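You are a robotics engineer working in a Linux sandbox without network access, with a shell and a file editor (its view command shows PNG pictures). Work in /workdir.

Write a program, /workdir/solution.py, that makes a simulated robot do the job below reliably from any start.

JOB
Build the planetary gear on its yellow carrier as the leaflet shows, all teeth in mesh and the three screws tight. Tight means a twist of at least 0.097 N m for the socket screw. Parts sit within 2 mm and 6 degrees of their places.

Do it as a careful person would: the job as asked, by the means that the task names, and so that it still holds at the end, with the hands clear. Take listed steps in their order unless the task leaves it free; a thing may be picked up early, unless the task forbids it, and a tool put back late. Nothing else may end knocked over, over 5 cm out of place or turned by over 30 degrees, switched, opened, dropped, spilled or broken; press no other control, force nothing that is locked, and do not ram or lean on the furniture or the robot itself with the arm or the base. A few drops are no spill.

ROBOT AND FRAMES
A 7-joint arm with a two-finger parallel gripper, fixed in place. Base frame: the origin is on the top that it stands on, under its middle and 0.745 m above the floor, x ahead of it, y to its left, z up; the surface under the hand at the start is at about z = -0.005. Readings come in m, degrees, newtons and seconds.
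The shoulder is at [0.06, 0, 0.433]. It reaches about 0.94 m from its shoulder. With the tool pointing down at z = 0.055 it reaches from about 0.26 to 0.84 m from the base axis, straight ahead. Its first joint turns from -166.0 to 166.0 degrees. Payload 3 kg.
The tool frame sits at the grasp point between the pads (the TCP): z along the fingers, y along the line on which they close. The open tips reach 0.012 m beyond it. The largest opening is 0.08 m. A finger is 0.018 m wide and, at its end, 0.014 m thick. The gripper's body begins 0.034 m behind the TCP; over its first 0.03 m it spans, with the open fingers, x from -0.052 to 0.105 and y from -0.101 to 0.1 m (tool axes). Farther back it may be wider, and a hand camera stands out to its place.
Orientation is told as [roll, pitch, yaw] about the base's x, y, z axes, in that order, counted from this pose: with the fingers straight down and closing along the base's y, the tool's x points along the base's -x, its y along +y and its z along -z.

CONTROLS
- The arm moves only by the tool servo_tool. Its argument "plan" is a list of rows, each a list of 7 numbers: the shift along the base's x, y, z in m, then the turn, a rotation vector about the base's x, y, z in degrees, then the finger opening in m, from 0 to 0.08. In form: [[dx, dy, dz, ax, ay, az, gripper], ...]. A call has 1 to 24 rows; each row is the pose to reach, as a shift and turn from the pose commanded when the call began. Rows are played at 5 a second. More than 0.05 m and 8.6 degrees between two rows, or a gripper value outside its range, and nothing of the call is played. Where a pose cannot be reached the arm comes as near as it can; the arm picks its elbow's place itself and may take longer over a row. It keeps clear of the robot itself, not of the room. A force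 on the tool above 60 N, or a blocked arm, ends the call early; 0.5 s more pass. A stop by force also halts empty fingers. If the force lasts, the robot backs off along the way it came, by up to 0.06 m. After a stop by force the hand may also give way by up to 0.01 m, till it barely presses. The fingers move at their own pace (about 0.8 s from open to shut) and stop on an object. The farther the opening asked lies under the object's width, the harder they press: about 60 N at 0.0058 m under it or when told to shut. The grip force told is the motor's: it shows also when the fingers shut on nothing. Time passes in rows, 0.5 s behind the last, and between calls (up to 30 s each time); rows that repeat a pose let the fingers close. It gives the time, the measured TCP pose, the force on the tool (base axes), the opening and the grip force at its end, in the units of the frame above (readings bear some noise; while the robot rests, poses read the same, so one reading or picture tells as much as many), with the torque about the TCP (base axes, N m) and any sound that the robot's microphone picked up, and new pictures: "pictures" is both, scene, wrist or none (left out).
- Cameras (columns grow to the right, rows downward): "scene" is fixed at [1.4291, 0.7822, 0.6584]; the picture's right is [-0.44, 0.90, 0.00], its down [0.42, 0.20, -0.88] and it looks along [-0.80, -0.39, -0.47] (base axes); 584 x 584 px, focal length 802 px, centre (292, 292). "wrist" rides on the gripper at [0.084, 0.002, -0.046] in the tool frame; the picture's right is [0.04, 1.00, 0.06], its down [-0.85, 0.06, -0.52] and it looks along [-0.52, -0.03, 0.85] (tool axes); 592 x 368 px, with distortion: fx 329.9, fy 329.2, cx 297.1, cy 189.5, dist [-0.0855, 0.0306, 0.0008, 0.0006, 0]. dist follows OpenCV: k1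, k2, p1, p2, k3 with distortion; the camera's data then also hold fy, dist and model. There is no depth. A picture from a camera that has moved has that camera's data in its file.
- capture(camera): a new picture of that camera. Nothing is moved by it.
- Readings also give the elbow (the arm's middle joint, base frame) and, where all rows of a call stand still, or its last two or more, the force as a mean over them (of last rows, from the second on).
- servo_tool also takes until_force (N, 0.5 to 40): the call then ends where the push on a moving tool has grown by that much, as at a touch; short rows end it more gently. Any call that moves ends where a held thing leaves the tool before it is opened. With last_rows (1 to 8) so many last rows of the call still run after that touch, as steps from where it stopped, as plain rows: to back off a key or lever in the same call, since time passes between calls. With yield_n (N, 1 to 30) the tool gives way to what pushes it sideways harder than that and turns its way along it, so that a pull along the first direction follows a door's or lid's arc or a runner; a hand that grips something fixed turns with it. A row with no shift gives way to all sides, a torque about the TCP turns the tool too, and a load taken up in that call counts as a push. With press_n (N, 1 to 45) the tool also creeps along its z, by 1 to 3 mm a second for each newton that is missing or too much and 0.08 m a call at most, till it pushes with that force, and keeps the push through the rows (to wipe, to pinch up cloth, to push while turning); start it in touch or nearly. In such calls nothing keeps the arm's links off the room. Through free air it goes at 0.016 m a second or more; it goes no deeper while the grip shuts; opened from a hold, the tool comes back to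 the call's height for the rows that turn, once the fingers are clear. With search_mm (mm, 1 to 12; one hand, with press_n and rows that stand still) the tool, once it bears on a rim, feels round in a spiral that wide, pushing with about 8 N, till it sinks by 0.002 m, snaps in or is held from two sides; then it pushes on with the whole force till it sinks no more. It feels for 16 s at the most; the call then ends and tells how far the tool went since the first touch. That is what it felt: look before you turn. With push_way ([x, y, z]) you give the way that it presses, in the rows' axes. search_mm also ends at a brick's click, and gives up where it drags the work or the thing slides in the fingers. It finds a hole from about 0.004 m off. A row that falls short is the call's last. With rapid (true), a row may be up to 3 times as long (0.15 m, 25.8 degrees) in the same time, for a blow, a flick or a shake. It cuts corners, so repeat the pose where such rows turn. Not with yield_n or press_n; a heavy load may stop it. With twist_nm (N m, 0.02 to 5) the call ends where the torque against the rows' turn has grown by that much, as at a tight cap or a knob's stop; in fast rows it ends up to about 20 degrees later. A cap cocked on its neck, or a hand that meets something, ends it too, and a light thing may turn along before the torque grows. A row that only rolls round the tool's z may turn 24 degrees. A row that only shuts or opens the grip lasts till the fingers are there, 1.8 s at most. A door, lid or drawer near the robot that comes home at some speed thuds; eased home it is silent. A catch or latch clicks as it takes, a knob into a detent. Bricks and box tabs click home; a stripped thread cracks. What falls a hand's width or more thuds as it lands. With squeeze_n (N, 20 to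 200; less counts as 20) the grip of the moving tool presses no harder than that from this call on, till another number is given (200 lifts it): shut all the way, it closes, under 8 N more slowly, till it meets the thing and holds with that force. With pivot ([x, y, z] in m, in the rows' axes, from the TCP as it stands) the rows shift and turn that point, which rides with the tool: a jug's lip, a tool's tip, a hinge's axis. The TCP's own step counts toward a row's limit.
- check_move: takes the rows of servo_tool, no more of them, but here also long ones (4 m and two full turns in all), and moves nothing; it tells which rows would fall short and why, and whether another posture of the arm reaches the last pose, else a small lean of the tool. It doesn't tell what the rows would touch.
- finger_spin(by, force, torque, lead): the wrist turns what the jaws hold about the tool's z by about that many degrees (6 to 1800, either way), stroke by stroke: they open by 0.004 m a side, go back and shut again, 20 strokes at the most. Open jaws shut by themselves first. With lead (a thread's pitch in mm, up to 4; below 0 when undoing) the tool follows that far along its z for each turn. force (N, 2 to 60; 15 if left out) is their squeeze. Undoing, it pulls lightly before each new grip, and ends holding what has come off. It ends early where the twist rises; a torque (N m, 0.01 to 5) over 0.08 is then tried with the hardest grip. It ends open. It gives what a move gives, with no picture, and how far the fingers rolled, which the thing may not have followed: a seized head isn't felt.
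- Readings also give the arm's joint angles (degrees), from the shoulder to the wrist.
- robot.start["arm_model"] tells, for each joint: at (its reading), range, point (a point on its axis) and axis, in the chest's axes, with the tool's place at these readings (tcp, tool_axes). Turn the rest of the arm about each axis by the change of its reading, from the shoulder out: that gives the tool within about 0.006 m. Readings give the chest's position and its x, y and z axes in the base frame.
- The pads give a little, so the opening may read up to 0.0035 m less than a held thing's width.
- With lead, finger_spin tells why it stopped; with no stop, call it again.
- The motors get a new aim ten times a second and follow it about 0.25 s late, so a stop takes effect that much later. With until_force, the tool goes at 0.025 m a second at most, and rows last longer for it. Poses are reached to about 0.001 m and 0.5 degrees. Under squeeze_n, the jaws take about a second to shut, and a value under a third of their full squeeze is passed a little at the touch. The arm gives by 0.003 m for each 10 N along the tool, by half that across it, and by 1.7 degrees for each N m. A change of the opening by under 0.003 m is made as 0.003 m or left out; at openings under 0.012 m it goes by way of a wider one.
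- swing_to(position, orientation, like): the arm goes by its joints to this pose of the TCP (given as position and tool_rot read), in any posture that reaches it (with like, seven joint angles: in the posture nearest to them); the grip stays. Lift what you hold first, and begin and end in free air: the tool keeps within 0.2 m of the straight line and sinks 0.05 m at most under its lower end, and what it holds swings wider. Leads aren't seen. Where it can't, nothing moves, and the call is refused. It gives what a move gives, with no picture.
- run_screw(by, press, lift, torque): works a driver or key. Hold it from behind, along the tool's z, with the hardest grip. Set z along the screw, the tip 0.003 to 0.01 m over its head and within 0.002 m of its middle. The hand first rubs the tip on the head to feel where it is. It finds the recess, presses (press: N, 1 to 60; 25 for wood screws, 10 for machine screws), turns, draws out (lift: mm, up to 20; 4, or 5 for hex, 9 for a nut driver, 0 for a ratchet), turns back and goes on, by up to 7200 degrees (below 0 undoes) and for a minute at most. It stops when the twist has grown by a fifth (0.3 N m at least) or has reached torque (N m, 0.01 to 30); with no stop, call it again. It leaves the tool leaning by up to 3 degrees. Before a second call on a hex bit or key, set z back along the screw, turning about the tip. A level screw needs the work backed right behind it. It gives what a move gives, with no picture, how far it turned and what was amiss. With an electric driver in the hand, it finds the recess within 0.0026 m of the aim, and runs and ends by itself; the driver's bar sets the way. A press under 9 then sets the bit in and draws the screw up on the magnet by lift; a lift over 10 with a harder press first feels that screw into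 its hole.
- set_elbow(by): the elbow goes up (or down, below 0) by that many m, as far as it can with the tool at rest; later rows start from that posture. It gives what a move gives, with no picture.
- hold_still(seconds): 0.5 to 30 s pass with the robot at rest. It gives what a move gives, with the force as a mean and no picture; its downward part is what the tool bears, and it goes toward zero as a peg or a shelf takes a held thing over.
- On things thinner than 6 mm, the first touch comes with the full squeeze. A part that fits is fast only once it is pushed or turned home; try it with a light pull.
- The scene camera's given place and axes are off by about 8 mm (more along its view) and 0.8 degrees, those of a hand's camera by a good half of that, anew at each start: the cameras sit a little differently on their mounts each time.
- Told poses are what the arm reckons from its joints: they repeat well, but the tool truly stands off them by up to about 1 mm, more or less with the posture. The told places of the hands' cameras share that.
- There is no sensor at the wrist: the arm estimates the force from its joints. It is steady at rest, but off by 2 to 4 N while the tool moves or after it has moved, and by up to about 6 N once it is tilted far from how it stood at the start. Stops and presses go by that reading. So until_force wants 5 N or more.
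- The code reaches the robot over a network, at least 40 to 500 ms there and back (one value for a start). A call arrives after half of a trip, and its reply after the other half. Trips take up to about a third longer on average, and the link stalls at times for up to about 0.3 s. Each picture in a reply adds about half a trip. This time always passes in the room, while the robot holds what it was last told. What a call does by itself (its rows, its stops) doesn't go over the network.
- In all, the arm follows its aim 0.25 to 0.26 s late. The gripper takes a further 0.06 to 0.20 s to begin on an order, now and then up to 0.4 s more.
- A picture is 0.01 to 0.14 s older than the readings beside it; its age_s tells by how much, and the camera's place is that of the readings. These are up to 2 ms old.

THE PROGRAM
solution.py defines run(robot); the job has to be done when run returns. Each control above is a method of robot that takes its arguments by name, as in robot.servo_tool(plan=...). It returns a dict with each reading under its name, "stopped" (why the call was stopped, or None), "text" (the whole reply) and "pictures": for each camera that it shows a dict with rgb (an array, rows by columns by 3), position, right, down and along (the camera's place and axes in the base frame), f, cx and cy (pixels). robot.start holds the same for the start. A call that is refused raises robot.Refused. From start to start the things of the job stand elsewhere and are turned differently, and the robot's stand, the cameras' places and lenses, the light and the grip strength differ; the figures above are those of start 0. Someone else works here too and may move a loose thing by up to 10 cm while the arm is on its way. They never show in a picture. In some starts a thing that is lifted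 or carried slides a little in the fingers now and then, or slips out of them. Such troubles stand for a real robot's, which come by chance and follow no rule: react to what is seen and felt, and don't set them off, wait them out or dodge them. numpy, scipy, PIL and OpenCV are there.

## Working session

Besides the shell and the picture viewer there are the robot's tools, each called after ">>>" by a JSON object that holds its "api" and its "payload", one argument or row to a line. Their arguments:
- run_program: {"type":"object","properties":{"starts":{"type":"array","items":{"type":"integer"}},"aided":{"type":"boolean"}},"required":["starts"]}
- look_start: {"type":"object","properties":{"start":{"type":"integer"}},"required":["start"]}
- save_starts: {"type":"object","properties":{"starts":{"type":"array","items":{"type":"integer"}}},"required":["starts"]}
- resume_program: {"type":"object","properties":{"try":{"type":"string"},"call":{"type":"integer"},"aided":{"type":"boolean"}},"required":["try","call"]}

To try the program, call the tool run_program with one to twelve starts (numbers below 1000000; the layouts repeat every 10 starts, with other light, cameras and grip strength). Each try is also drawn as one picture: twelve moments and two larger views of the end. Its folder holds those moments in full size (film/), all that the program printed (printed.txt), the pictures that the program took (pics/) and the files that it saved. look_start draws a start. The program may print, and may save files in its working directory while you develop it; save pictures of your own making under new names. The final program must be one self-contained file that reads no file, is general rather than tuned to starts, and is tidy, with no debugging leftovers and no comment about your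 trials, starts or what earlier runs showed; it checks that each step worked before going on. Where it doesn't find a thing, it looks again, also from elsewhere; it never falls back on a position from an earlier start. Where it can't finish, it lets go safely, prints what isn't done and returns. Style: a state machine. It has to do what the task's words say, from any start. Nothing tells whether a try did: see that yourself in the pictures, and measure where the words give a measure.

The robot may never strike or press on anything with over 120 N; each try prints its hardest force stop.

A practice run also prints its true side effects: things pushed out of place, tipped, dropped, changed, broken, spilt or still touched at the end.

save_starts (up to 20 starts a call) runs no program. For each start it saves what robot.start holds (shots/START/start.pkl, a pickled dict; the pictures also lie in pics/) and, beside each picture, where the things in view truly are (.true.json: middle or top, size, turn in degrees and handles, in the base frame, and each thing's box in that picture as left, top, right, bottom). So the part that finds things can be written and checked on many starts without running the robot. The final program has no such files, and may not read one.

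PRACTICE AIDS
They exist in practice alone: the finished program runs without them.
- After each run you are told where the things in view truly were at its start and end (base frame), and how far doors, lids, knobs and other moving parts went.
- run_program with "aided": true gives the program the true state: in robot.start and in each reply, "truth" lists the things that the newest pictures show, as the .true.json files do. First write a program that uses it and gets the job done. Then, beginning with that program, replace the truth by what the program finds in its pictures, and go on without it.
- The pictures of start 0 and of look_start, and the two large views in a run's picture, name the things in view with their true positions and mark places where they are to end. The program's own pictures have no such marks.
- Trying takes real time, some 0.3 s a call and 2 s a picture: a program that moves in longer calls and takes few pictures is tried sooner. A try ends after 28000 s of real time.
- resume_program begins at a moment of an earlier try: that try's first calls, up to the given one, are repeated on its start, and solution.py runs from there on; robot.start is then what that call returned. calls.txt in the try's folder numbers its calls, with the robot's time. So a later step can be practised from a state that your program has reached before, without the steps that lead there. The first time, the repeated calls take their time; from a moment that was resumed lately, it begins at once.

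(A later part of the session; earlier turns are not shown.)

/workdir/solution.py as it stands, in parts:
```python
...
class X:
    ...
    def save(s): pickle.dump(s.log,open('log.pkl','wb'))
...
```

>>> {"api": "resume_program", "payload": {
  "try": "004_start0",
  "call": 38
}}

```text
start 0: the program ran to its end; ended at 283 s after 69 calls; force stops 0; side effects: none; picture: runs/005_start0/film.png
truly, at the start (base frame, m): thrust washer middle [0.55, 0.44, 0.015], turned 29.0 degrees; thrust washer middle [0.555, 0.387, 0.015], turned -167.0 degrees; thrust washer middle [0.56, 0.333, 0.015], turned 165.0 degrees; needle bearing middle [0.615, 0.455, 0.014], turned 150.0 degrees; needle bearing middle [0.617, 0.409, 0.014], turned 81.0 degrees; needle bearing middle [0.624, 0.326, 0.014], turned -177.0 degrees; planet gear middle [0.661, 0.454, 0.014], turned -62.0 degrees; planet gear middle [0.68, 0.4, 0.014], turned -21.0 degrees; planet gear middle [0.667, 0.338, 0.014], turned 127.0 degrees; spacer collar middle [0.736, 0.46, 0.017], turned -174.0 degrees; spacer collar middle [0.742, 0.406, 0.017], turned -89.0 degrees; spacer collar middle [0.747, 0.353, 0.017], turned 156.0 degrees; thrust button middle [0.577, 0.196, -0.001], turned -170.0 degrees; sun gear middle [0.663, 0.203, 0.028], turned 165.0 degrees; ring gear middle [0.216, 0.34, 0.008], turned -161.0 degrees; keeper plate middle [0.226, 0.187, 0.007], turned -178.0 degrees
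truly, at the end (base frame, m): thrust washer middle [0.55, 0.44, 0.015], turned 29.0 degrees; thrust washer middle [0.555, 0.387, 0.015], turned -167.0 degrees; thrust washer middle [0.56, 0.333, 0.015], turned 165.0 degrees; needle bearing middle [0.615, 0.455, 0.014], turned 150.0 degrees; needle bearing middle [0.617, 0.409, 0.014], turned 81.0 degrees; needle bearing middle [0.624, 0.326, 0.014], turned -177.0 degrees; planet gear middle [0.661, 0.454, 0.014], turned -62.0 degrees; planet gear middle [0.68, 0.4, 0.014], turned -21.0 degrees; planet gear middle [0.667, 0.338, 0.014], turned 127.0 degrees; spacer collar middle [0.736, 0.46, 0.017], turned -174.0 degrees; spacer collar middle [0.742, 0.406, 0.017], turned -89.0 degrees; spacer collar middle [0.747, 0.353, 0.017], turned 156.0 degrees; thrust button middle [0.577, 0.196, -0.001], turned -170.0 degrees; sun gear middle [0.663, 0.203, 0.028], turned 165.0 degrees; ring gear middle [0.216, 0.34, 0.008], turned -161.0 degrees; keeper plate middle [0.226, 0.187, 0.007], turned -178.0 degrees
 [0.0, 0.0, 37.0] [1.4, 0.3, 0.3] [-0.02, 0.06, 0.11] 0.0089 60.5 None {}
undo 258.3 [0.4586, 0.284, 0.0707] [0.3 0.4 0. ] [0.0, -0.1, 39.8] [1.3, -1.9, -0.3] [0.04, 0.06, 0.06] 0.0089 59.3 None {}
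undo 259.2 [0.4585, 0.284, 0.0707] [0.2 0.4 0. ] [0.0, -0.1, 42.0] [0.1, -1.0, 0.0] [-0.07, 0.23, -0.07] 0.0089 60.2 None {}
 260.8 [0.4585, 0.284, 0.0706] [ 0.2  0.4 -0.1] [0.0, -0.1, 42.2] [-0.6, -1.2, 0.3] [-0.01, 0.23, 0.09] 0.0197 0.0 None {'mean force': [-0.57, -1.12, 0.34]}
 262.2 [0.4578, 0.2838, 0.1907] [-0.5  0.2  0. ] [0.0, -0.1, 42.2] [0.8, -1.9, -0.1] [-0.04, 0.08, 0.26] 0.0197 0.0 None {}
 266.2 [-0.0095, 0.4169, 0.2051] [ 0.9 -0.1 -0.1] [0.1, -0.1, 99.7] [0.4, -2.1, 0.3] [0.17, 0.01, 0.15] 0.0197 0.1 None {}
 270.3 [-0.0296, 0.4679, 0.1749] [ 0.4 -0.5 -0.3] [-0.2, -0.2, -159.2] [-0.5, -1.1, 0.6] [0.22, -0.01, 0.14] 0.0 46.5 None {}
 271.9 [-0.0298, 0.4682, 0.0129] [ 0.2 -0.2 -0.3] [0.0, 0.1, -159.2] [-0.3, -2.3, 0.1] [-0.01, 0.04, 0.25] 0.0 45.5 None {}
push 272.8 [-0.0297, 0.4652, 0.0125] [-0.8 -0.4 -0.7] [-0.1, 0.1, -159.2] [-0.4, -0.3, 0.3] [-0.21, 0.07, 0.26] 0.0 46.4 None {}
push 273.7 [-0.0283, 0.4626, 0.0126] [-0.5 -0.2 -0.6] [-0.1, 0.1, -159.2] [-1.7, 0.0, 0.7] [-0.17, -0.04, 0.26] 0.0 45.7 None {}
push 274.5 [-0.027, 0.4597, 0.0124] [-0.2 -0.3 -0.8] [-0.1, 0.1, -159.2] [-1.6, 0.0, -1.5] [-0.19, -0.11, 0.18] 0.0 45.7 None {}
push 275.4 [-0.0256, 0.457, 0.0123] [ 0.1 -0.2 -0.9] [0.0, 0.1, -159.2] [-1.0, -0.8, 0.0] [-0.14, 0.01, 0.13] 0.0 46.1 None {}
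push 276.2 [-0.0245, 0.4546, 0.0129] [ 0.1  0.2 -0.3] [0.0, 0.1, -159.2] [-1.6, 0.0, 1.4] [-0.23, 0.0, 0.2] 0.0 45.5 None {}
push 277.1 [-0.0238, 0.4515, 0.0126] [-0.2 -0.1 -0.6] [-0.1, 0.1, -159.3] [-0.7, 0.5, 0.9] [-0.27, 0.15, 0.17] 0.0 45.4 None {}
push 278.0 [-0.0228, 0.4486, 0.0125] [-0.3 -0.2 -0.7] [-0.1, 0.1, -159.2] [-0.3, 1.1, 0.5] [-0.3, 0.21, 0.21] 0.0 46.1 None {}
push 278.8 [-0.0214, 0.4456, 0.0129] [ 0.  -0.4 -0.3] [-0.1, 0.1, -159.2] [0.3, 0.4, 0.2] [-0.19, 0.27, 0.15] 0.0 46.5 None {}
push 279.7 [-0.0203, 0.4433, 0.0131] [ 0.1  0.1 -0.1] [-0.1, 0.1, -159.2] [-0.3, 0.5, 0.3] [-0.22, 0.18, 0.18] 0.0 46.1 None {}
push 280.6 [-0.0184, 0.4403, 0.0132] [ 0.9 -0.   0. ] [0.0, 0.2, -159.2] [-1.1, -0.3, -0.1] [-0.17, 0.06, 0.17] 0.0 46.4 None {}
a 281.4 [-0.0266, 0.458, 0.0128] [-0.2 -1.  -0.4] [0.0, 0.1, -159.2] [1.5, -1.4, 0.8] [-0.09, 0.33, 0.14] 0.0 45.7 None {}
 282.9 [-0.0257, 0.4583, 0.1325] [ 0.7 -0.7 -0.7] [0.0, 0.2, -159.2] [1.6, -0.4, -2.4] [-0.2, 0.24, 0.1] 0.0 46.1 None {}
```

```bash
cd /workdir && R=$(ls -d runs/* | tail -1); python3 - $R <<'EOF'
import re,sys
for l in open(sys.argv[1]+'/printed.txt'):
    g=re.findall(r'\[[^\]]*\]',l)
    if l.startswith(('undo','do','grip')): print(l.split()[0],eval(g[2])[2],eval(g[4])[2],'SOUND' if 'sound' in l else '',end=' | ')
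EOF
```

```text
grip 35.0 0.19  | undo 37.0 -0.02  | undo 39.5 0.05  | undo 42.3 0.02  | undo 44.6 -0.02  | undo 47.3 0.21  | undo 49.7 0.24  | undo 52.2 0.16  | undo 54.9 0.32  | undo 57.5 0.2  | undo 59.6 0.17  | undo 62.2 0.05  | undo 64.7 0.22  | do 62.3 0.19  | do 59.9 0.22  | do 57.3 0.12  | do 55.0 0.14  | do 52.5 0.13  | do 50.0 0.19  | do 47.7 0.36  | do 45.1 0.21  | do 42.6 0.29  | do 40.1 0.19  | do 37.9 0.26  | do 35.3 0.36  | do 32.7 0.35  | do 30.5 0.34  | do 27.9 0.29  | do 25.5 0.3  | do 23.1 0.4  | do 20.3 0.29  | do 18.0 0.39  | do 15.2 0.4  | do 12.9 0.41  | do 10.2 0.46  | do 7.9 0.3  | do 5.1 0.23  | undo 6.9 -0.12  | undo 9.4 -0.14  | undo 12.2 -0.12  | undo 14.5 0.07  | undo 17.3 0.12  | undo 19.8 0.1  | undo 22.2 -0.04  | undo 24.9 -0.03  | undo 27.2 0.11  | undo 29.6 0.12  | undo 31.9 -0.05  | undo 34.6 0.01  | undo 37.0 0.11  | undo 39.8 0.06  | undo 42.0 -0.07  | 
```

View /workdir/v/m.png

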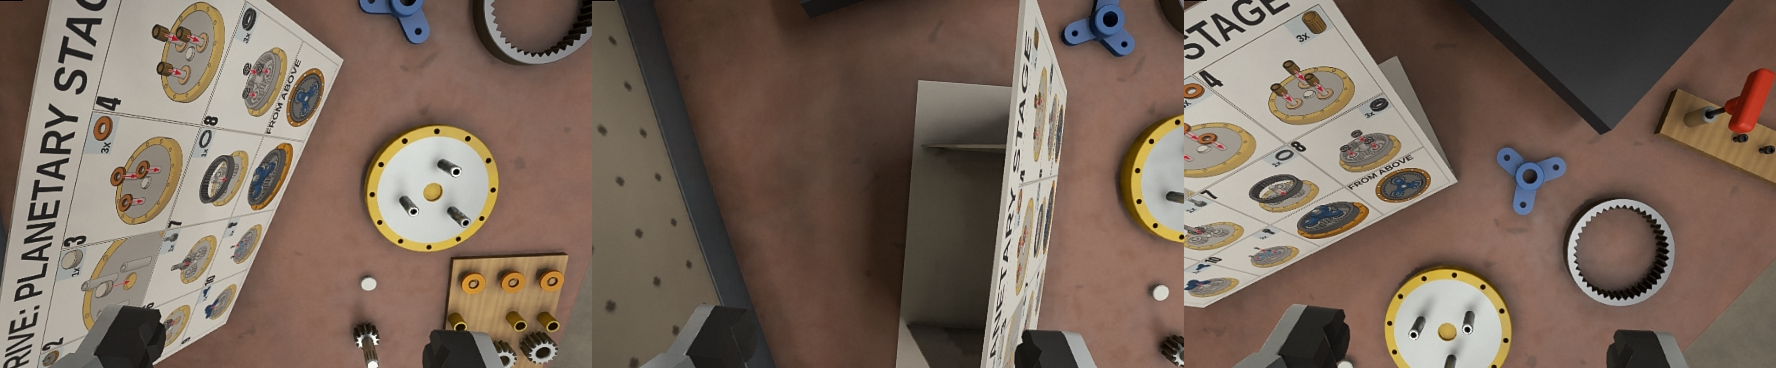

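```bash
mkdir -p /workdir/src && cd /workdir && cat > src/a_head.py <<'EOF'
"""Builds the planetary stage on its yellow carrier, in the order of the leaflet.

A pose is [x, y, z, yaw, pitch, roll] in metres and degrees in the base frame. Sizes of the
kit are nominal; they are multiplied by the scale that is measured on the carrier.
"""
from dataclasses import dataclass, field, replace

import cv2
import numpy as np
from scipy import ndimage
from scipy.optimize import least_squares
from scipy.spatial.transform import Rotation

MM = 0.001
UP = np.array([0.0, 0.0, 1.0])

# The robot.
SHOULDER = np.array([0.06, 0.0])
TOOL_DOWN = np.diag([-1.0, 1.0, -1.0])
TIP = 12 * MM
WIDE_OPEN = 80 * MM
BENCH_GUESS = -5 * MM

# The carrier; heights count from its face.
CARRIER_HEIGHT = 20 * MM
CARRIER_RADIUS = 76.5 * MM
BOLT_CIRCLE = 70 * MM
BOLT_HOLE = 3.1 * MM
PIN_CIRCLE = 34 * MM
PIN_RADIUS = 6 * MM
PIN_HEIGHT = 36 * MM

# The leaflet's stand.
LEAFLET_WIDTH = 0.40
LEAFLET_LENGTH = 0.28
LEAFLET_SLOPE = 60.0


class Trouble(Exception):
    """A step did not work."""


def heading(degrees):
    """Level unit vectors at these angles."""
    angle = np.radians(degrees)
    return np.stack([np.cos(angle), np.sin(angle), np.zeros_like(angle)], axis=-1)


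def bearing(vector):
    return np.degrees(np.arctan2(vector[..., 1], vector[..., 0]))


def wrap(degrees, period=360.0):
    return (degrees + period / 2) % period - period / 2


def apart(a, b):
    """Distance as seen from above."""
    return np.linalg.norm(np.asarray(a)[..., :2] - np.asarray(b)[..., :2], axis=-1)


def spokes(count):
    return heading(np.arange(count) * 360.0 / count)


def attitude(pose):
    return Rotation.from_euler("xyz", np.asarray(pose)[..., :2:-1], degrees=True)


def tool_axes(pose):
    """The tool's x, y and z as columns."""
    return attitude(pose).as_matrix() @ TOOL_DOWN


def shifted(pose, shift):
    moved = np.array(pose, dtype=float)
    moved[..., :3] += shift
    return moved
EOF
cat > src/b_view.py <<'EOF'


# ---------------------------------------------------------------------------- pictures

class View:
    """A picture with its camera. Colours are logarithmic, so that light only adds to them."""

    def __init__(self, picture, hidden=()):
        self.told_place = np.array(picture["position"], dtype=float)
        axes = np.array([picture["right"], picture["down"], picture["along"]]).T
        self.told_axes = Rotation.from_matrix(axes).as_matrix()
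        self.place, self.axes = self.told_place, self.told_axes
        self.focal = np.array([picture["f"], picture.get("fy", picture["f"])])
        self.middle = np.array([picture["cx"], picture["cy"]]) - 0.5
        self.dist = np.array(picture.get("dist", np.zeros(5)), dtype=float)
        smooth = cv2.GaussianBlur(np.asarray(picture["rgb"], dtype=np.float32), (0, 0), 0.6)
        self.image = np.log(smooth + 12)
        self.cast = np.zeros(3, dtype=np.float32)
        for corners in hidden:
            self.blank(corners)

    def remount(self, mount):
        """Corrects the told camera by a shift and a turn in its own axes."""
        self.place = self.told_place + self.told_axes @ mount[:3]
        self.axes = self.told_axes @ Rotation.from_rotvec(mount[3:]).as_matrix()

    def blank(self, corners):
        """Takes out the pixels that a convex body hides."""
        pixels = self.pixels(corners, limit=9.0)
        pixels = pixels[pixels[:, 0] > -9000]
        if len(pixels) > 2:
            mask = np.zeros(self.image.shape[:2], np.uint8)
            cv2.fillConvexPoly(mask, cv2.convexHull(pixels.astype(np.int32)), 1)
            self.image[mask > 0] = np.nan

    def _distort(self, x, y):
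        k1, k2, p1, p2, k3 = self.dist
        r2 = x * x + y * y
        gain = 1 + r2 * (k1 + r2 * (k2 + r2 * k3))
        return np.stack([x * gain + 2 * p1 * x * y + p2 * (r2 + 2 * x * x),
                         y * gain + p1 * (r2 + 2 * y * y) + 2 * p2 * x * y], axis=-1)

    def pixels(self, points, limit=2.5):
        local = (points - self.place) @ self.axes
        depth = np.maximum(local[..., 2], 1e-4)
        x, y = local[..., 0] / depth, local[..., 1] / depth
        pixels = self._distort(x, y) * self.focal + self.middle
        pixels[x * x + y * y > limit] = -1e4
        return pixels

    def rays(self, pixels):
        wanted = (np.asarray(pixels) - self.middle) / self.focal
        plain = wanted.copy()
        for _ in range(10):
            plain += wanted - self._distort(plain[..., 0], plain[..., 1])
        return np.concatenate([plain, np.ones_like(plain[..., :1])], axis=-1) @ self.axes.T

    def to_height(self, points, height):
        """Slides points along their lines of sight to another height."""
        sight = points - self.place
        return self.place + sight * (height - self.place[2]) / sight[..., 2:]

    def colours(self, points):
        """The colour seen at each point; NaN where it is out of view."""
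        pixels = self.pixels(points).astype(np.float32).reshape(-1, 2)
        rows = np.resize(pixels, (len(pixels) // 512 + 1, 512, 2))
        seen = cv2.remap(self.image, rows, None, cv2.INTER_LINEAR, borderValue=(np.nan,) * 3)
        return (seen.reshape(-1, 3)[:len(pixels)] - self.cast).reshape(points.shape)

    def grain(self, point):
        """The size of a pixel at that point."""
        return np.linalg.norm(point - self.place) / self.focal[0]


class Plan:
    """A picture redrawn from above, on the level plane through a point."""

    def __init__(self, view, centre, reach, step):
        ticks = np.arange(-reach, reach + step / 2, step)
        x, y = np.meshgrid(ticks, ticks)
        self.points = np.stack([x, y, np.zeros_like(x)], axis=-1) + centre
        self.colours = view.colours(self.points)
        self.step = step

    def around(self, layer, radius, count):
        """For every cell, the layer's values at so many places on a circle round it."""
        layer = np.ascontiguousarray(layer, dtype=np.float32)
        flags = cv2.INTER_LINEAR | cv2.WARP_INVERSE_MAP
        return np.array([cv2.warpAffine(layer, np.array([[1, 0, x], [0, 1, y]]), layer.shape,
                                        flags=flags, borderValue=np.nan)
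                         for x, y, _ in spokes(count) * radius / self.step])

    def peaks(self, score, least, spacing, most):
        """The best local maxima of a score, as (value, point)."""
        score = np.nan_to_num(score, nan=-9.0)
        tops = ndimage.maximum_filter(score, 2 * int(spacing / self.step) + 1)
        chosen = (score == tops) & (score > least)
        order = np.argsort(-score[chosen])[:most]
        return list(zip(score[chosen][order], self.points[chosen][order]))


def yellowness(colours):
    return np.minimum(colours[..., 0], colours[..., 1]) - colours[..., 2]


def share(contrast, enough):
    """How far a contrast is there all round (first axis), from 0 to 1."""
    return np.clip(np.nan_to_num(contrast) / enough, -0.5, 1).mean(axis=0)


def trace_circle(view, centre, radius, slack, weights=None, count=48):
    """Edge points near a level circle. With weights, that mix of colours rises outward."""
    step = min(view.grain(centre) / 3, slack / 4)
    offsets = np.arange(-slack, slack + step / 2, step)
    ways = spokes(count)
    profile = np.exp(view.colours(centre + ways[:, None] * (radius + offsets)[:, None]))
    slope = ndimage.gaussian_filter1d(profile, 1.5, axis=1, order=1, mode="nearest")
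    slope = np.linalg.norm(slope, axis=2) if weights is None else slope @ np.asarray(weights)
    seen = np.isfinite(slope).all(axis=1)
    slope = np.nan_to_num(slope)
    best = slope.argmax(axis=1)
    inner = np.clip(best, 1, len(offsets) - 2)
    before, top, after = (slope[np.arange(count), inner + k] for k in (-1, 0, 1))
    fine = 0.5 * (after - before) / np.maximum(2 * top - before - after, 1e-6)
    good = seen & (best == inner) & (top * view.grain(centre) / step > 1.5)
    return (centre + ways * (radius + offsets[inner] + fine * step)[:, None])[good]


def fit_circle(points, centre, radius):
    """Middle, radius and scatter of the level circle through most of the points."""
    guess = np.array([centre[0], centre[1], radius])
    weight = np.ones(len(points))
    for _ in range(8):
        distance = apart(points, guess)
        slopes = np.column_stack([(points[:, :2] - guess[:2]) / distance[:, None], np.ones(len(points))])
        miss = distance - guess[2]
        change = np.linalg.lstsq(slopes * weight[:, None], miss * weight, rcond=1e-3)[0]
        guess += change
        miss = np.abs(miss - slopes @ change)
        weight = 1 / np.hypot(1, miss / (1.5 * np.median(miss) + 0.03 * MM))
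    return np.array([guess[0], guess[1], centre[2]]), guess[2], np.median(miss)
EOF
cat > src/c_carrier.py <<'EOF'


# ---------------------------------------------------------------------------- the carrier

@dataclass
class Carrier:
    centre: np.ndarray  # the middle of its face
    turn: float = 0.0  # the bearing of the first pin
    scale: float = 1.0

    @property
    def bench(self):
        return self.centre[2] - CARRIER_HEIGHT * self.scale

    def holes(self):
        return self.centre + heading(self.turn + 15 + 30 * np.arange(12)) * BOLT_CIRCLE * self.scale

    def pins(self):
        """The feet of the three pins."""
        return self.centre + heading(self.turn + 120 * np.arange(3)) * PIN_CIRCLE * self.scale


def spot_carrier(view):
    """Places where a yellow rim runs round a grey face, as (score, point)."""
    plan = Plan(view, np.array([0.25, 0.0, BENCH_GUESS + CARRIER_HEIGHT]), 0.75, 3 * MM)
    yellow = yellowness(plan.colours)
    face = np.maximum(plan.around(yellow, 53 * MM, 24), plan.around(yellow, 45 * MM, 24))
    scores = [share(plan.around(yellow, BOLT_CIRCLE * scale, 24) - face, 0.35) for scale in (0.93, 1.0, 1.07)]
    return plan.peaks(cv2.GaussianBlur(np.max(scores, axis=0), (0, 0), 1), 0.5, 0.08, 3)


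def find_bolt_circle(view, guess, reach):
    """The carrier as one picture shows it, with the numbers and places of its bolt holes."""
    plan = Plan(view, guess.centre, CARRIER_RADIUS + reach, 0.8 * MM)
    red = plan.colours[..., 0]
    depth = np.min(plan.around(red, 4.6 * MM * guess.scale, 8), axis=0) - cv2.GaussianBlur(red, (0, 0), 1.5)
    yellow = np.median(plan.around(yellowness(plan.colours), 4.6 * MM * guess.scale, 8), axis=0)
    spots = np.array([point for _, point in plan.peaks(depth * (yellow > 0.3), 0.15, 5 * MM, 50)])
    best, support = None, 3
    for first in spots:
        for second in spots[np.abs(apart(spots, first) / (36.2 * MM * guess.scale) - 1) < 0.16]:
            chord = second - first
            centre = first + chord / 2 + np.cross(UP, chord) / (2 * np.tan(np.radians(15)))
            turn = guess.turn + wrap(bearing(first - centre) - 15 - guess.turn, 30)
            carrier = Carrier(centre, turn, apart(first, centre) / BOLT_CIRCLE)
            miss = apart(carrier.holes()[:, None], spots).min(axis=1)
            count = np.clip(1 - (miss / (6 * MM)) ** 2, 0, 1).sum()
            if count > support:
                best, support = carrier, count
    if best is None:
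        return None
    numbers, places = [], []
    for number, hole in enumerate(best.holes()):
        spot = spots[apart(spots, hole).argmin()]
        rim = trace_circle(view, spot, BOLT_HOLE * best.scale, 2 * MM, (1, 0.5, 0), 24)
        if apart(spot, hole) < 5 * MM and len(rim) >= 20:
            place, radius, scatter = fit_circle(rim, spot, BOLT_HOLE)
            if abs(radius - BOLT_HOLE * best.scale) < 0.7 * MM and scatter < 0.25 * MM:
                numbers.append(number)
                places.append(place)
    return (best, np.array(numbers), np.array(places)) if len(numbers) >= 4 else None


def locate_carrier(view, carrier, reach):
    """The carrier's place as the arm reckons it in the posture of this view."""
    found = find_bolt_circle(view, carrier, reach)
    if found is None:
        return None
    rough, numbers, places = found

    def misses(values):
        holes = Carrier(values[:3], values[3], carrier.scale).holes()[numbers]
        off = (view.to_height(places, values[2]) - holes)[:, :2]
        return np.append(off, 0.3 * (values[2] - carrier.centre[2])) / MM

    fit = least_squares(misses, [*rough.centre, rough.turn], loss="soft_l1", f_scale=0.15, x_scale="jac")
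    if np.median(np.abs(fit.fun)) > 0.3 or abs(fit.x[2] - carrier.centre[2]) > 3 * MM:
        return None
    return Carrier(fit.x[:3], fit.x[3], carrier.scale)


def calibrate(views, guess):
    """Solves for the camera's mount and for the carrier from views of the bolt holes."""
    sightings = []
    for view in views:
        found = find_bolt_circle(view, guess, 0.04)
        if found:
            guess = found[0]
            sightings.append((view, found[1], view.pixels(found[2])))
    if len(sightings) < 5:
        raise Trouble("the carrier's bolt holes are not seen")

    def misses(values):
        holes = Carrier(values[:3], *values[3:5]).holes()
        off = [values[5:8] / 0.01, values[8:] / 0.02]
        for view, numbers, pixels in sightings:
            view.remount(values[5:])
            off.append((view.pixels(holes[numbers]) - pixels).ravel())
        return np.concatenate(off)

    start = np.concatenate([guess.centre, [guess.turn, guess.scale], np.zeros(6)])
    fit = least_squares(misses, start, loss="soft_l1", f_scale=0.7, x_scale="jac")
    if np.percentile(np.abs(fit.fun), 95) > 1.8:
        raise Trouble("the views of the carrier do not agree")
    for view in views:
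        view.remount(fit.x[5:])
    choices = [Carrier(fit.x[:3], fit.x[3] + 30 * k, fit.x[4]) for k in range(4)]
    return fit.x[5:], max(choices, key=lambda carrier: pins_seen(views, carrier))


def pins_seen(views, carrier):
    """How clearly dark tapped holes show where this carrier has the tops of its pins."""
    tops = carrier.pins() + UP * PIN_HEIGHT * carrier.scale
    rims = tops + spokes(8)[:, None] * 4.5 * MM * carrier.scale
    return np.mean([share((view.colours(rims) - view.colours(tops))[..., 1], 0.6) for view in views])


def colour_cast(views, carrier):
    """The camera's tint, read off the carrier's grey face."""
    face = carrier.centre + spokes(36) * 55 * MM * carrier.scale
    colours = np.concatenate([view.colours(face) + view.cast for view in views])
    return np.nanmedian(colours - colours.mean(axis=1, keepdims=True), axis=0)
EOF
cat > src/e_space.py <<'EOF'


# ---------------------------------------------------------------------------- room to move

@dataclass
class Post:
    """An upright cylinder that reaches down to the bench."""
    top: np.ndarray
    radius: float

    def distance(self, points):
        side = np.hypot(points[..., 0] - self.top[0], points[..., 1] - self.top[1]) - self.radius
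        over = points[..., 2] - self.top[2]
        return np.hypot(np.maximum(side, 0), np.maximum(over, 0)) + np.minimum(np.maximum(side, over), 0)


@dataclass
class Box:
    centre: np.ndarray
    half: tuple
    axes: np.ndarray = field(default_factory=lambda: np.eye(3))

    def distance(self, points):
        out = np.abs((points - self.centre) @ self.axes) - self.half
        return np.linalg.norm(np.maximum(out, 0), axis=-1) + np.minimum(out.max(axis=-1), 0)


ROBOT_BODY = [
    Box(np.array([-0.01, 0.045, 0.088]), (0.16, 0.175, 0.015)),
    Post(np.array([0.0, 0.0, 0.08]), 0.125),
    Post(np.array([*SHOULDER, 0.125]), 0.074),
    Post(np.array([*SHOULDER, 0.5]), 0.062),
    Box(np.array([*SHOULDER, 0.42]), (0.085, 0.085, 0.09)),
]


def prism(low, high, spacing):
    """Points on the skin of a body between two rectangles (x from, x to, y from, y to, z)."""
    low, high = np.array(low), np.array(high)
    sizes = (low[1] - low[0], low[3] - low[2], high[4] - low[4])
    u, v, w = np.meshgrid(*(np.linspace(0, 1, int(abs(size) / spacing) + 2) for size in sizes))
    skin = (u % 1 == 0) | (v % 1 == 0) | (w == 0)
    u, v, cut = u[skin], v[skin], low + w[skin][:, None] * (high - low)
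    return np.column_stack([cut[:, 0] + u * (cut[:, 1] - cut[:, 0]),
                            cut[:, 2] + v * (cut[:, 3] - cut[:, 2]), cut[:, 4]]) * MM


def finger_points(opening, side, spare=0.0, spacing=4.5):
    pad = opening / 2 / MM
    return prism((-9 - spare, 9 + spare, pad - spare, pad + 14 + spare, 12 + spare),
                 (-10.5 - spare, 10.5 + spare, pad - spare, pad + 28 + spare, -34), spacing) * (1, side, 1)


class Body:
    """The arm's kinematics and the hand's shape."""

    def __init__(self, start):
        model = start["arm_model"]
        chest, axes = np.array(start["chest position"]), np.array(start["chest axes"])
        self.rest = np.radians(model["at"])
        self.limits = np.radians(model["range"])
        self.joint_points = np.array(model["point"]) @ axes + chest
        self.joint_axes = np.array(model["axis"]) @ axes
        self.tcp = np.array(start["position"])
        self.tool = tool_axes(np.concatenate([self.tcp, start["tool_rot"][::-1]]))
        camera = View(start["pictures"]["wrist"])
        self.lens = (camera.place - self.tcp) @ self.tool
        self.lens_axes = self.tool.T @ camera.axes
        housing = prism((-16, 16, -16, 16, 4), (-16, 16, -16, 16, -30), 8) @ self.lens_axes.T + self.lens
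        self.hand = np.concatenate([
            prism((-21, 21, -102, 102, -34), (-32, 32, -103, 103, -110), 9),
            prism((-52, -20, -18, 18, -46), (-52, -20, -18, 18, -90), 9),
            prism((-48, 48, -90, 60, -110), (-52, 52, -60, 60, -250), 25),
            np.linspace((0.03, 0, -0.095), housing.mean(axis=0), 8), housing])

    def forward(self, joints):
        """Joint points, joint axes, TCP and tool axes for rows of joint angles."""
        turn, shift = np.tile(np.eye(3), (len(joints), 1, 1)), np.zeros((len(joints), 3))
        points, axes = [], []
        for point, axis, angle in zip(self.joint_points, self.joint_axes, (joints - self.rest).T):
            points.append(turn @ point + shift)
            axes.append(turn @ axis)
            turn = turn @ Rotation.from_rotvec(angle[:, None] * axis).as_matrix()
            shift = points[-1] - turn @ point
        return np.stack(points, axis=1), np.stack(axes, axis=1), turn @ self.tcp + shift, turn @ self.tool

    def solve(self, poses):
        """Joint angles (degrees) with the elbow up for rows of poses, and which of them are reached."""
        azimuth = bearing(poses[:, :2] - SHOULDER)
        joints = np.tile([0.0, 25, 0, 120, 0, 35, 0], (len(poses), 1))
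        joints[:, 0], joints[:, 6] = azimuth, azimuth - poses[:, 3]
        joints, wanted = np.radians(joints), tool_axes(poses)
        low, high = self.limits[:, 0] + 0.03, self.limits[:, 1] - 0.03
        low[3] = np.radians(33)
        ease = np.array([1, 1, 0.5, 1, 1, 1, 1])
        for _ in range(25):
            points, axes, tcp, tool = self.forward(joints)
            twist = Rotation.from_matrix(wanted @ tool.transpose(0, 2, 1)).as_rotvec()
            miss = np.hstack([poses[:, :3] - tcp, 0.3 * twist])
            slopes = np.concatenate([np.cross(axes, tcp[:, None] - points), 0.3 * axes], axis=2) * ease[:, None]
            pull = np.linalg.solve(slopes.transpose(0, 2, 1) @ slopes + 2e-4 * np.eye(6), miss[..., None])
            change = (slopes @ pull)[..., 0] * ease
            change /= np.maximum(1, np.abs(change).max(axis=1, keepdims=True) / 0.35)
            joints = np.clip(joints + change, low, high)
        return np.degrees(joints), np.linalg.norm(miss, axis=1) < 0.5 * MM

    def strain(self, poses, obstacles):
        """How awkward each pose is for the arm; infinite if it is out of reach or a link would touch."""
        joints, reached = self.solve(poses)
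        points = self.forward(np.radians(joints))[0]
        forearm = np.linspace(points[:, 3], points[:, 5], 6, axis=1)
        for obstacle in obstacles:
            reached &= obstacle.distance(forearm).min(axis=1) > 0.055
        limits = np.degrees(self.limits)
        margin = np.minimum(joints - limits[:, 0], limits[:, 1] - joints)
        cost = (np.maximum(0, 1 - margin / 20) ** 2).sum(axis=1) + (joints[:, 2] / 60) ** 2
        cost += np.maximum(0, (55 - joints[:, 3]) / 20) ** 2 + (joints[:, 4] / 120) ** 2
        return np.where(reached, cost, np.inf)

    def clearance(self, poses, opening, obstacles, load=None, enough=0.03):
        """The least gap between the obstacles and the hand (with a load in tool axes) at each pose."""
        groups = [(finger_points(opening, 1), 0), (finger_points(opening, -1), 0), (self.hand, 2 * MM)]
        if load is not None:
            groups.append((load, 0))
        axes = tool_axes(poses).transpose(0, 2, 1)
        gaps = np.full(len(poses), enough)
        for skin, spare in groups:
            for patch in np.array_split(skin, len(skin) // 150 + 1):
                middle = patch.mean(axis=0)
                size = np.linalg.norm(patch - middle, axis=1).max() + spare
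                middles = middle @ axes + poses[:, :3]
                for obstacle in obstacles:
                    near = np.flatnonzero((obstacle.distance(middles) - size < gaps) & (gaps > -2 * MM))
                    if len(near):
                        points = patch @ axes[near] + poses[near, None, :3]
                        gaps[near] = np.minimum(gaps[near], obstacle.distance(points).min(axis=1) - spare)
        return gaps

    def with_lens_at(self, place, poses):
        """The poses shifted so that the hand's camera is at that place."""
        return shifted(poses, place - poses[..., :3] - tool_axes(poses) @ self.lens)

    def aimed_at(self, point, distance, poses):
        """The poses shifted so that the point lies in the middle of the picture."""
        return self.with_lens_at(point - tool_axes(poses) @ self.lens_axes[:, 2] * distance, poses)


def poses_at(point, yaws, pitches):
    """All these attitudes at one point, with the yaw in the range of the wrist."""
    middle = bearing(point[:2] - SHOULDER) + 45
    return np.array([[*point, middle + wrap(yaw - middle), pitch, 0.0] for pitch in pitches for yaw in yaws])


def arc(start, goal, height):
    """Poses from one to another: up to a height, round the robot's column, and down."""
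    ends = np.array([start, goal])
    count = int(max(apart(start, goal) / 0.025, np.abs(goal[3:] - start[3:]).max() / 8)) + 2
    level = np.linspace(start, goal, count)
    radii = np.linspace(*apart(ends, SHOULDER), count)
    level[:, :2] = SHOULDER + heading(np.linspace(*bearing(ends[:, :2] - SHOULDER), count))[:, :2] * radii[:, None]
    level[:, 2] = np.maximum(level[:, 2], height)
    return np.vstack([level, goal])
EOF
cat > src/f_arm.py <<'EOF'


# ---------------------------------------------------------------------------- the arm

class Arm:
    """Moves the tool through absolute poses and keeps track of the pose that is commanded."""

    def __init__(self, robot):
        self.robot = robot
        self.reading = robot.start
        joints = robot.start["joint angles"]
        self.pose = np.array([0, 0, 0, joints[0] + joints[2] - joints[4] - joints[6], 0, 0])
        self.pose = self.measured
        self.opening = min(robot.start["opening"], WIDE_OPEN)

    @property
    def measured(self):
        roll, pitch, yaw = self.reading["tool_rot"]
        return np.array([*self.reading["position"], self.pose[3] + wrap(yaw - self.pose[3]), pitch, roll])

    @property
    def force(self):
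        return np.array(self.reading.get("mean force", self.reading["contact_force"]))

    @property
    def width(self):
        return self.reading["opening"]

    def play(self, poses, openings=None, **options):
        """Plays one row for each pose; tells why the call was stopped, if it was."""
        poses = np.array(poses)
        openings = np.full(len(poses), self.opening) if openings is None else np.array(openings)
        turns = (attitude(poses) * attitude(self.pose).inv()).as_rotvec(degrees=True)
        rows = np.column_stack([poses[:, :3] - self.pose[:3], turns, openings])
        self.reading = self.robot.servo_tool(plan=rows.tolist(), **options)
        stopped = self.reading["stopped"]
        way = np.vstack([self.pose, poses])
        self.pose, self.opening = poses[-1], openings[-1]
        if stopped:
            way = np.linspace(way[:-1], way[1:], 50, axis=1).reshape(-1, 6)
            off = way - self.measured
            off[:, 3:] = wrap(off[:, 3:]) * MM
            self.pose = way[np.linalg.norm(off, axis=1).argmin()]
            if np.linalg.norm(off, axis=1).min() > 2.5 * MM:
                self.pose = self.measured
        return stopped

    def follow(self, way, speed=0.2, **options):
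        """Goes through poses, starting and ending gently; tells why it was stopped, if it was."""
        way = np.vstack([self.pose, way])
        turns = np.degrees((attitude(way[1:]) * attitude(way[:-1]).inv()).magnitude())
        lengths = np.linalg.norm(np.diff(way[:, :3], axis=0), axis=1)
        clock = np.append(0, np.cumsum(np.maximum(lengths / (0.2 * speed), turns / 8.2) + 1e-6))
        count = int(np.ceil(clock[-1] + 0.9))
        pace = np.ones(count)
        pace[[0, -1]] = 0.55
        ticks = np.cumsum(pace) / pace.sum() * clock[-1]
        rows = np.column_stack([np.interp(ticks, clock, column) for column in way.T])
        for part in np.array_split(rows, (count + 23) // 24):
            stopped = self.play(part, **options)
            if stopped:
                return stopped
        return None

    def go(self, way, speed=0.2):
        """A move through free air."""
        stopped = self.follow(way, speed)
        if stopped:
            raise Trouble(f"a move was stopped ({stopped})")
        off = self.measured - self.pose
        if np.linalg.norm(off[:3]) > 6 * MM:
            self.pose = self.measured
            raise Trouble("a move fell short")

    def jaws(self, opening, **options):
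        self.play([self.pose] * 3, [opening] * 3, **options)

    def reaches(self, way):
        """Asks the robot whether it could go through these poses."""
        way = np.array(way)
        way = way[np.unique(np.linspace(0, len(way) - 1, 24).round().astype(int))]
        turns = (attitude(way) * attitude(self.pose).inv()).as_rotvec(degrees=True)
        rows = np.column_stack([way[:, :3] - self.pose[:3], turns, np.full(len(way), self.opening)])
        return self.robot.check_move(plan=rows.tolist())
EOF
cat > dev/spy.py <<'EOF'


_run = run
def run(robot):
    import pickle, time, traceback
    log = []
    class Spy:
        start = robot.start
        Refused = robot.Refused
        def __getattr__(self, name):
            def call(**kw):
                r = getattr(robot, name)(**kw)
                st = [f.name for f in traceback.extract_stack()[:-1]]
                log.append((name, kw, r, st[len(st) - 1 - st[::-1].index('run'):], dict(TAG)))
                TAG['n'] = len(log)
                if 'truth' in r: TRUTH[:] = r['truth']
                return r
            return call
    try:
        _run(Spy())
    finally:
        for e in log:
            for p in e[2]['pictures'].values():
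                p['rgb'] = cv2.imencode('.png', p['rgb'])[1]
        pickle.dump((robot.start, log), open('log.pkl', 'wb'))
        print('cpu', round(time.process_time()))
TAG = {}
TRUTH = []
np.set_printoptions(precision=4, suppress=True, linewidth=170)
EOF
cat > dev/t_survey.py <<'EOF'


def run(robot):
    arm, body = Arm(robot), Body(robot.start)
    spots = sorted([s for p in robot.start["pictures"].values() for s in spot_carrier(View(p))], key=lambda s: -s[0])
    print(spots)
    c = spots[0][1]
    def snap():
        return View(robot.capture(camera="wrist")["pictures"]["wrist"])
    def best(poses, extra):
        cost = body.strain(poses, ROBOT_BODY) + extra + np.abs(poses[:, 3] - arm.pose[3]) / 300
        cost[body.clearance(poses, 0.08, ROBOT_BODY) < 0.02] = np.inf
        return poses[cost.argmin()], cost.min()
    az = bearing(c[:2] - SHOULDER)
    for way in [np.zeros(3), *heading(az + 30 + 60 * np.arange(6))]:
        spot = c + way * 0.29
        lens = c + way * 0.15 + UP * 0.38
        poses = body.with_lens_at(lens, poses_at(lens, range(0, 360, 15), (0, 10, 20, 30, 40, 50)))
        sight = (spot - lens) / np.linalg.norm(spot - lens)
        off = np.degrees(np.arccos(np.clip(tool_axes(poses) @ body.lens_axes[:, 2] @ sight, -1, 1)))
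        p, cost = best(poses, (off / 12) ** 2)
        print(p, cost)
        if cost < 20:
            arm.go(arc(arm.pose, p, 0.3)); TAG['k'] = 'survey'
            v = snap()
            print(arm.reading['joint angles'], body.solve(p[None])[0].round())
            if not way.any():
                guess = find_bolt_circle(v, Carrier(c), 0.1)[0]
    views = []
    for yaw, pitch, dist in ((-80, 0, 0.22), (0, 0, 0.19), (0, 35, 0.2), (0, 15, 0.3), (90, 0, 0.2), (180, 0, 0.2), (180, 20, 0.2), (90, 30, 0.2)):
        poses = body.aimed_at(guess.centre, dist, poses_at(c, az + yaw + np.array([0, -20, 20]), [pitch, pitch - 10]))
        p, cost = best(poses, np.array([0, 1, 1, 1, 2, 2]) * 0.5)
        print(p, cost)
        if cost < 20:
            arm.go(arc(arm.pose, p, 0.1)); TAG['k'] = 'cal'
            views.append(snap())
    print(calibrate(views, guess))
    arm.jaws(0); TAG['k'] = 'fing'; snap()
    print(arm.reaches([shifted(arm.pose, UP * 0.05)])['text'])
EOF
cat > dev/lib.py <<'EOF'
import glob,pickle,json,sys,os
_ns=globals()
for _f in sorted(glob.glob('/workdir/src/*.py')): exec(compile(open(_f).read(),_f,'exec'),_ns)
from PIL import Image
np.set_printoptions(precision=4,suppress=True,linewidth=170)
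import warnings; warnings.simplefilter('ignore')
def load(run):
    start,log=pickle.load(open(run+'/log.pkl','rb'))
    for e in log:
        for p in e[2]['pictures'].values(): p['rgb']=cv2.imdecode(p['rgb'],1)
    return start,log
def truth(i): return json.load(open(f'/workdir/shots/{i%10}/pics/000_scene.true.json'))['things']
def show(colours): return np.clip(np.exp(np.nan_to_num(colours))-12,0,255).astype(np.uint8)
def grid(ims,cols,out='/workdir/v/m.png'):
    h=max(i.shape[0] for i in ims);w=max(i.shape[1] for i in ims)
    W=np.zeros((h*((len(ims)+cols-1)//cols),w*cols,3),np.uint8)
    for j,i in enumerate(ims): W[j//cols*h:j//cols*h+i.shape[0],j%cols*w:j%cols*w+i.shape[1]]=i
    Image.fromarray(W).save(out)
EOF
cat > dev/t1.py <<'EOF'
from lib import *
import time
for i in range(20):
    d=pickle.load(open(f'/workdir/shots/{i}/start.pkl','rb')); t=time.time()
    print(i,[[(round(float(s),2),p[:2].round(3).tolist()) for s,p in spot_carrier(View(q))] for q in d['pictures'].values()],round(time.time()-t,1))
EOF
python3 dev/t1.py; cat src/*.py dev/t_survey.py dev/spy.py > solution.py
```

```text
0 [[(0.98, [0.409, 0.231]), (0.59, [-0.374, 0.174])], [(0.99, [0.436, 0.258])]] 0.4
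1 [[(0.94, [0.265, -0.45])], [(0.97, [0.259, -0.438])]] 0.3
2 [[(0.93, [0.337, 0.462]), (0.54, [0.346, -0.675])], [(0.62, [0.307, 0.438])]] 0.3
3 [[(0.87, [0.523, 0.06])], [(0.69, [0.52, 0.078])]] 0.3
4 [[(0.88, [0.505, 0.354]), (0.53, [0.178, -0.297])], []] 0.3
5 [[(0.89, [0.55, -0.081])], [(0.96, [0.562, -0.081])]] 0.3
6 [[(0.95, [0.538, 0.123]), (0.59, [0.721, 0.156])], [(0.96, [0.538, 0.123]), (0.52, [0.721, 0.162])]] 0.3
7 [[(0.9, [0.352, 0.27])], []] 0.3
8 [[(0.92, [0.502, 0.105])], [(0.9, [0.472, 0.099])]] 0.3
9 [[(0.88, [0.442, 0.366])], [(0.94, [0.433, 0.39])]] 0.3
10 [[(0.87, [0.475, 0.243])], [(0.97, [0.436, 0.255])]] 0.3
11 [[(0.91, [0.253, -0.432])], [(0.77, [0.277, -0.444])]] 0.3
12 [[(0.96, [0.301, 0.411])], [(0.68, [0.313, 0.432])]] 0.3
13 [[(0.92, [0.517, 0.072])], [(0.87, [0.523, 0.075])]] 0.3
14 [[(0.79, [0.46, 0.345])], [(0.93, [0.457, 0.315])]] 0.3
15 [[(0.94, [0.595, -0.042])], [(0.97, [0.568, -0.078])]] 0.3
16 [[(0.96, [0.535, 0.153])], [(0.96, [0.541, 0.123])]] 0.3
17 [[(0.95, [0.295, 0.306])], [(0.99, [0.325, 0.273])]] 0.3
18 [[(0.93, [0.475, 0.099]), (0.6, [0.637, 0.189])], [(0.86, [0.475, 0.102])]] 0.3
19 [[(0.94, [0.4, 0.396])], []] 0.3
```

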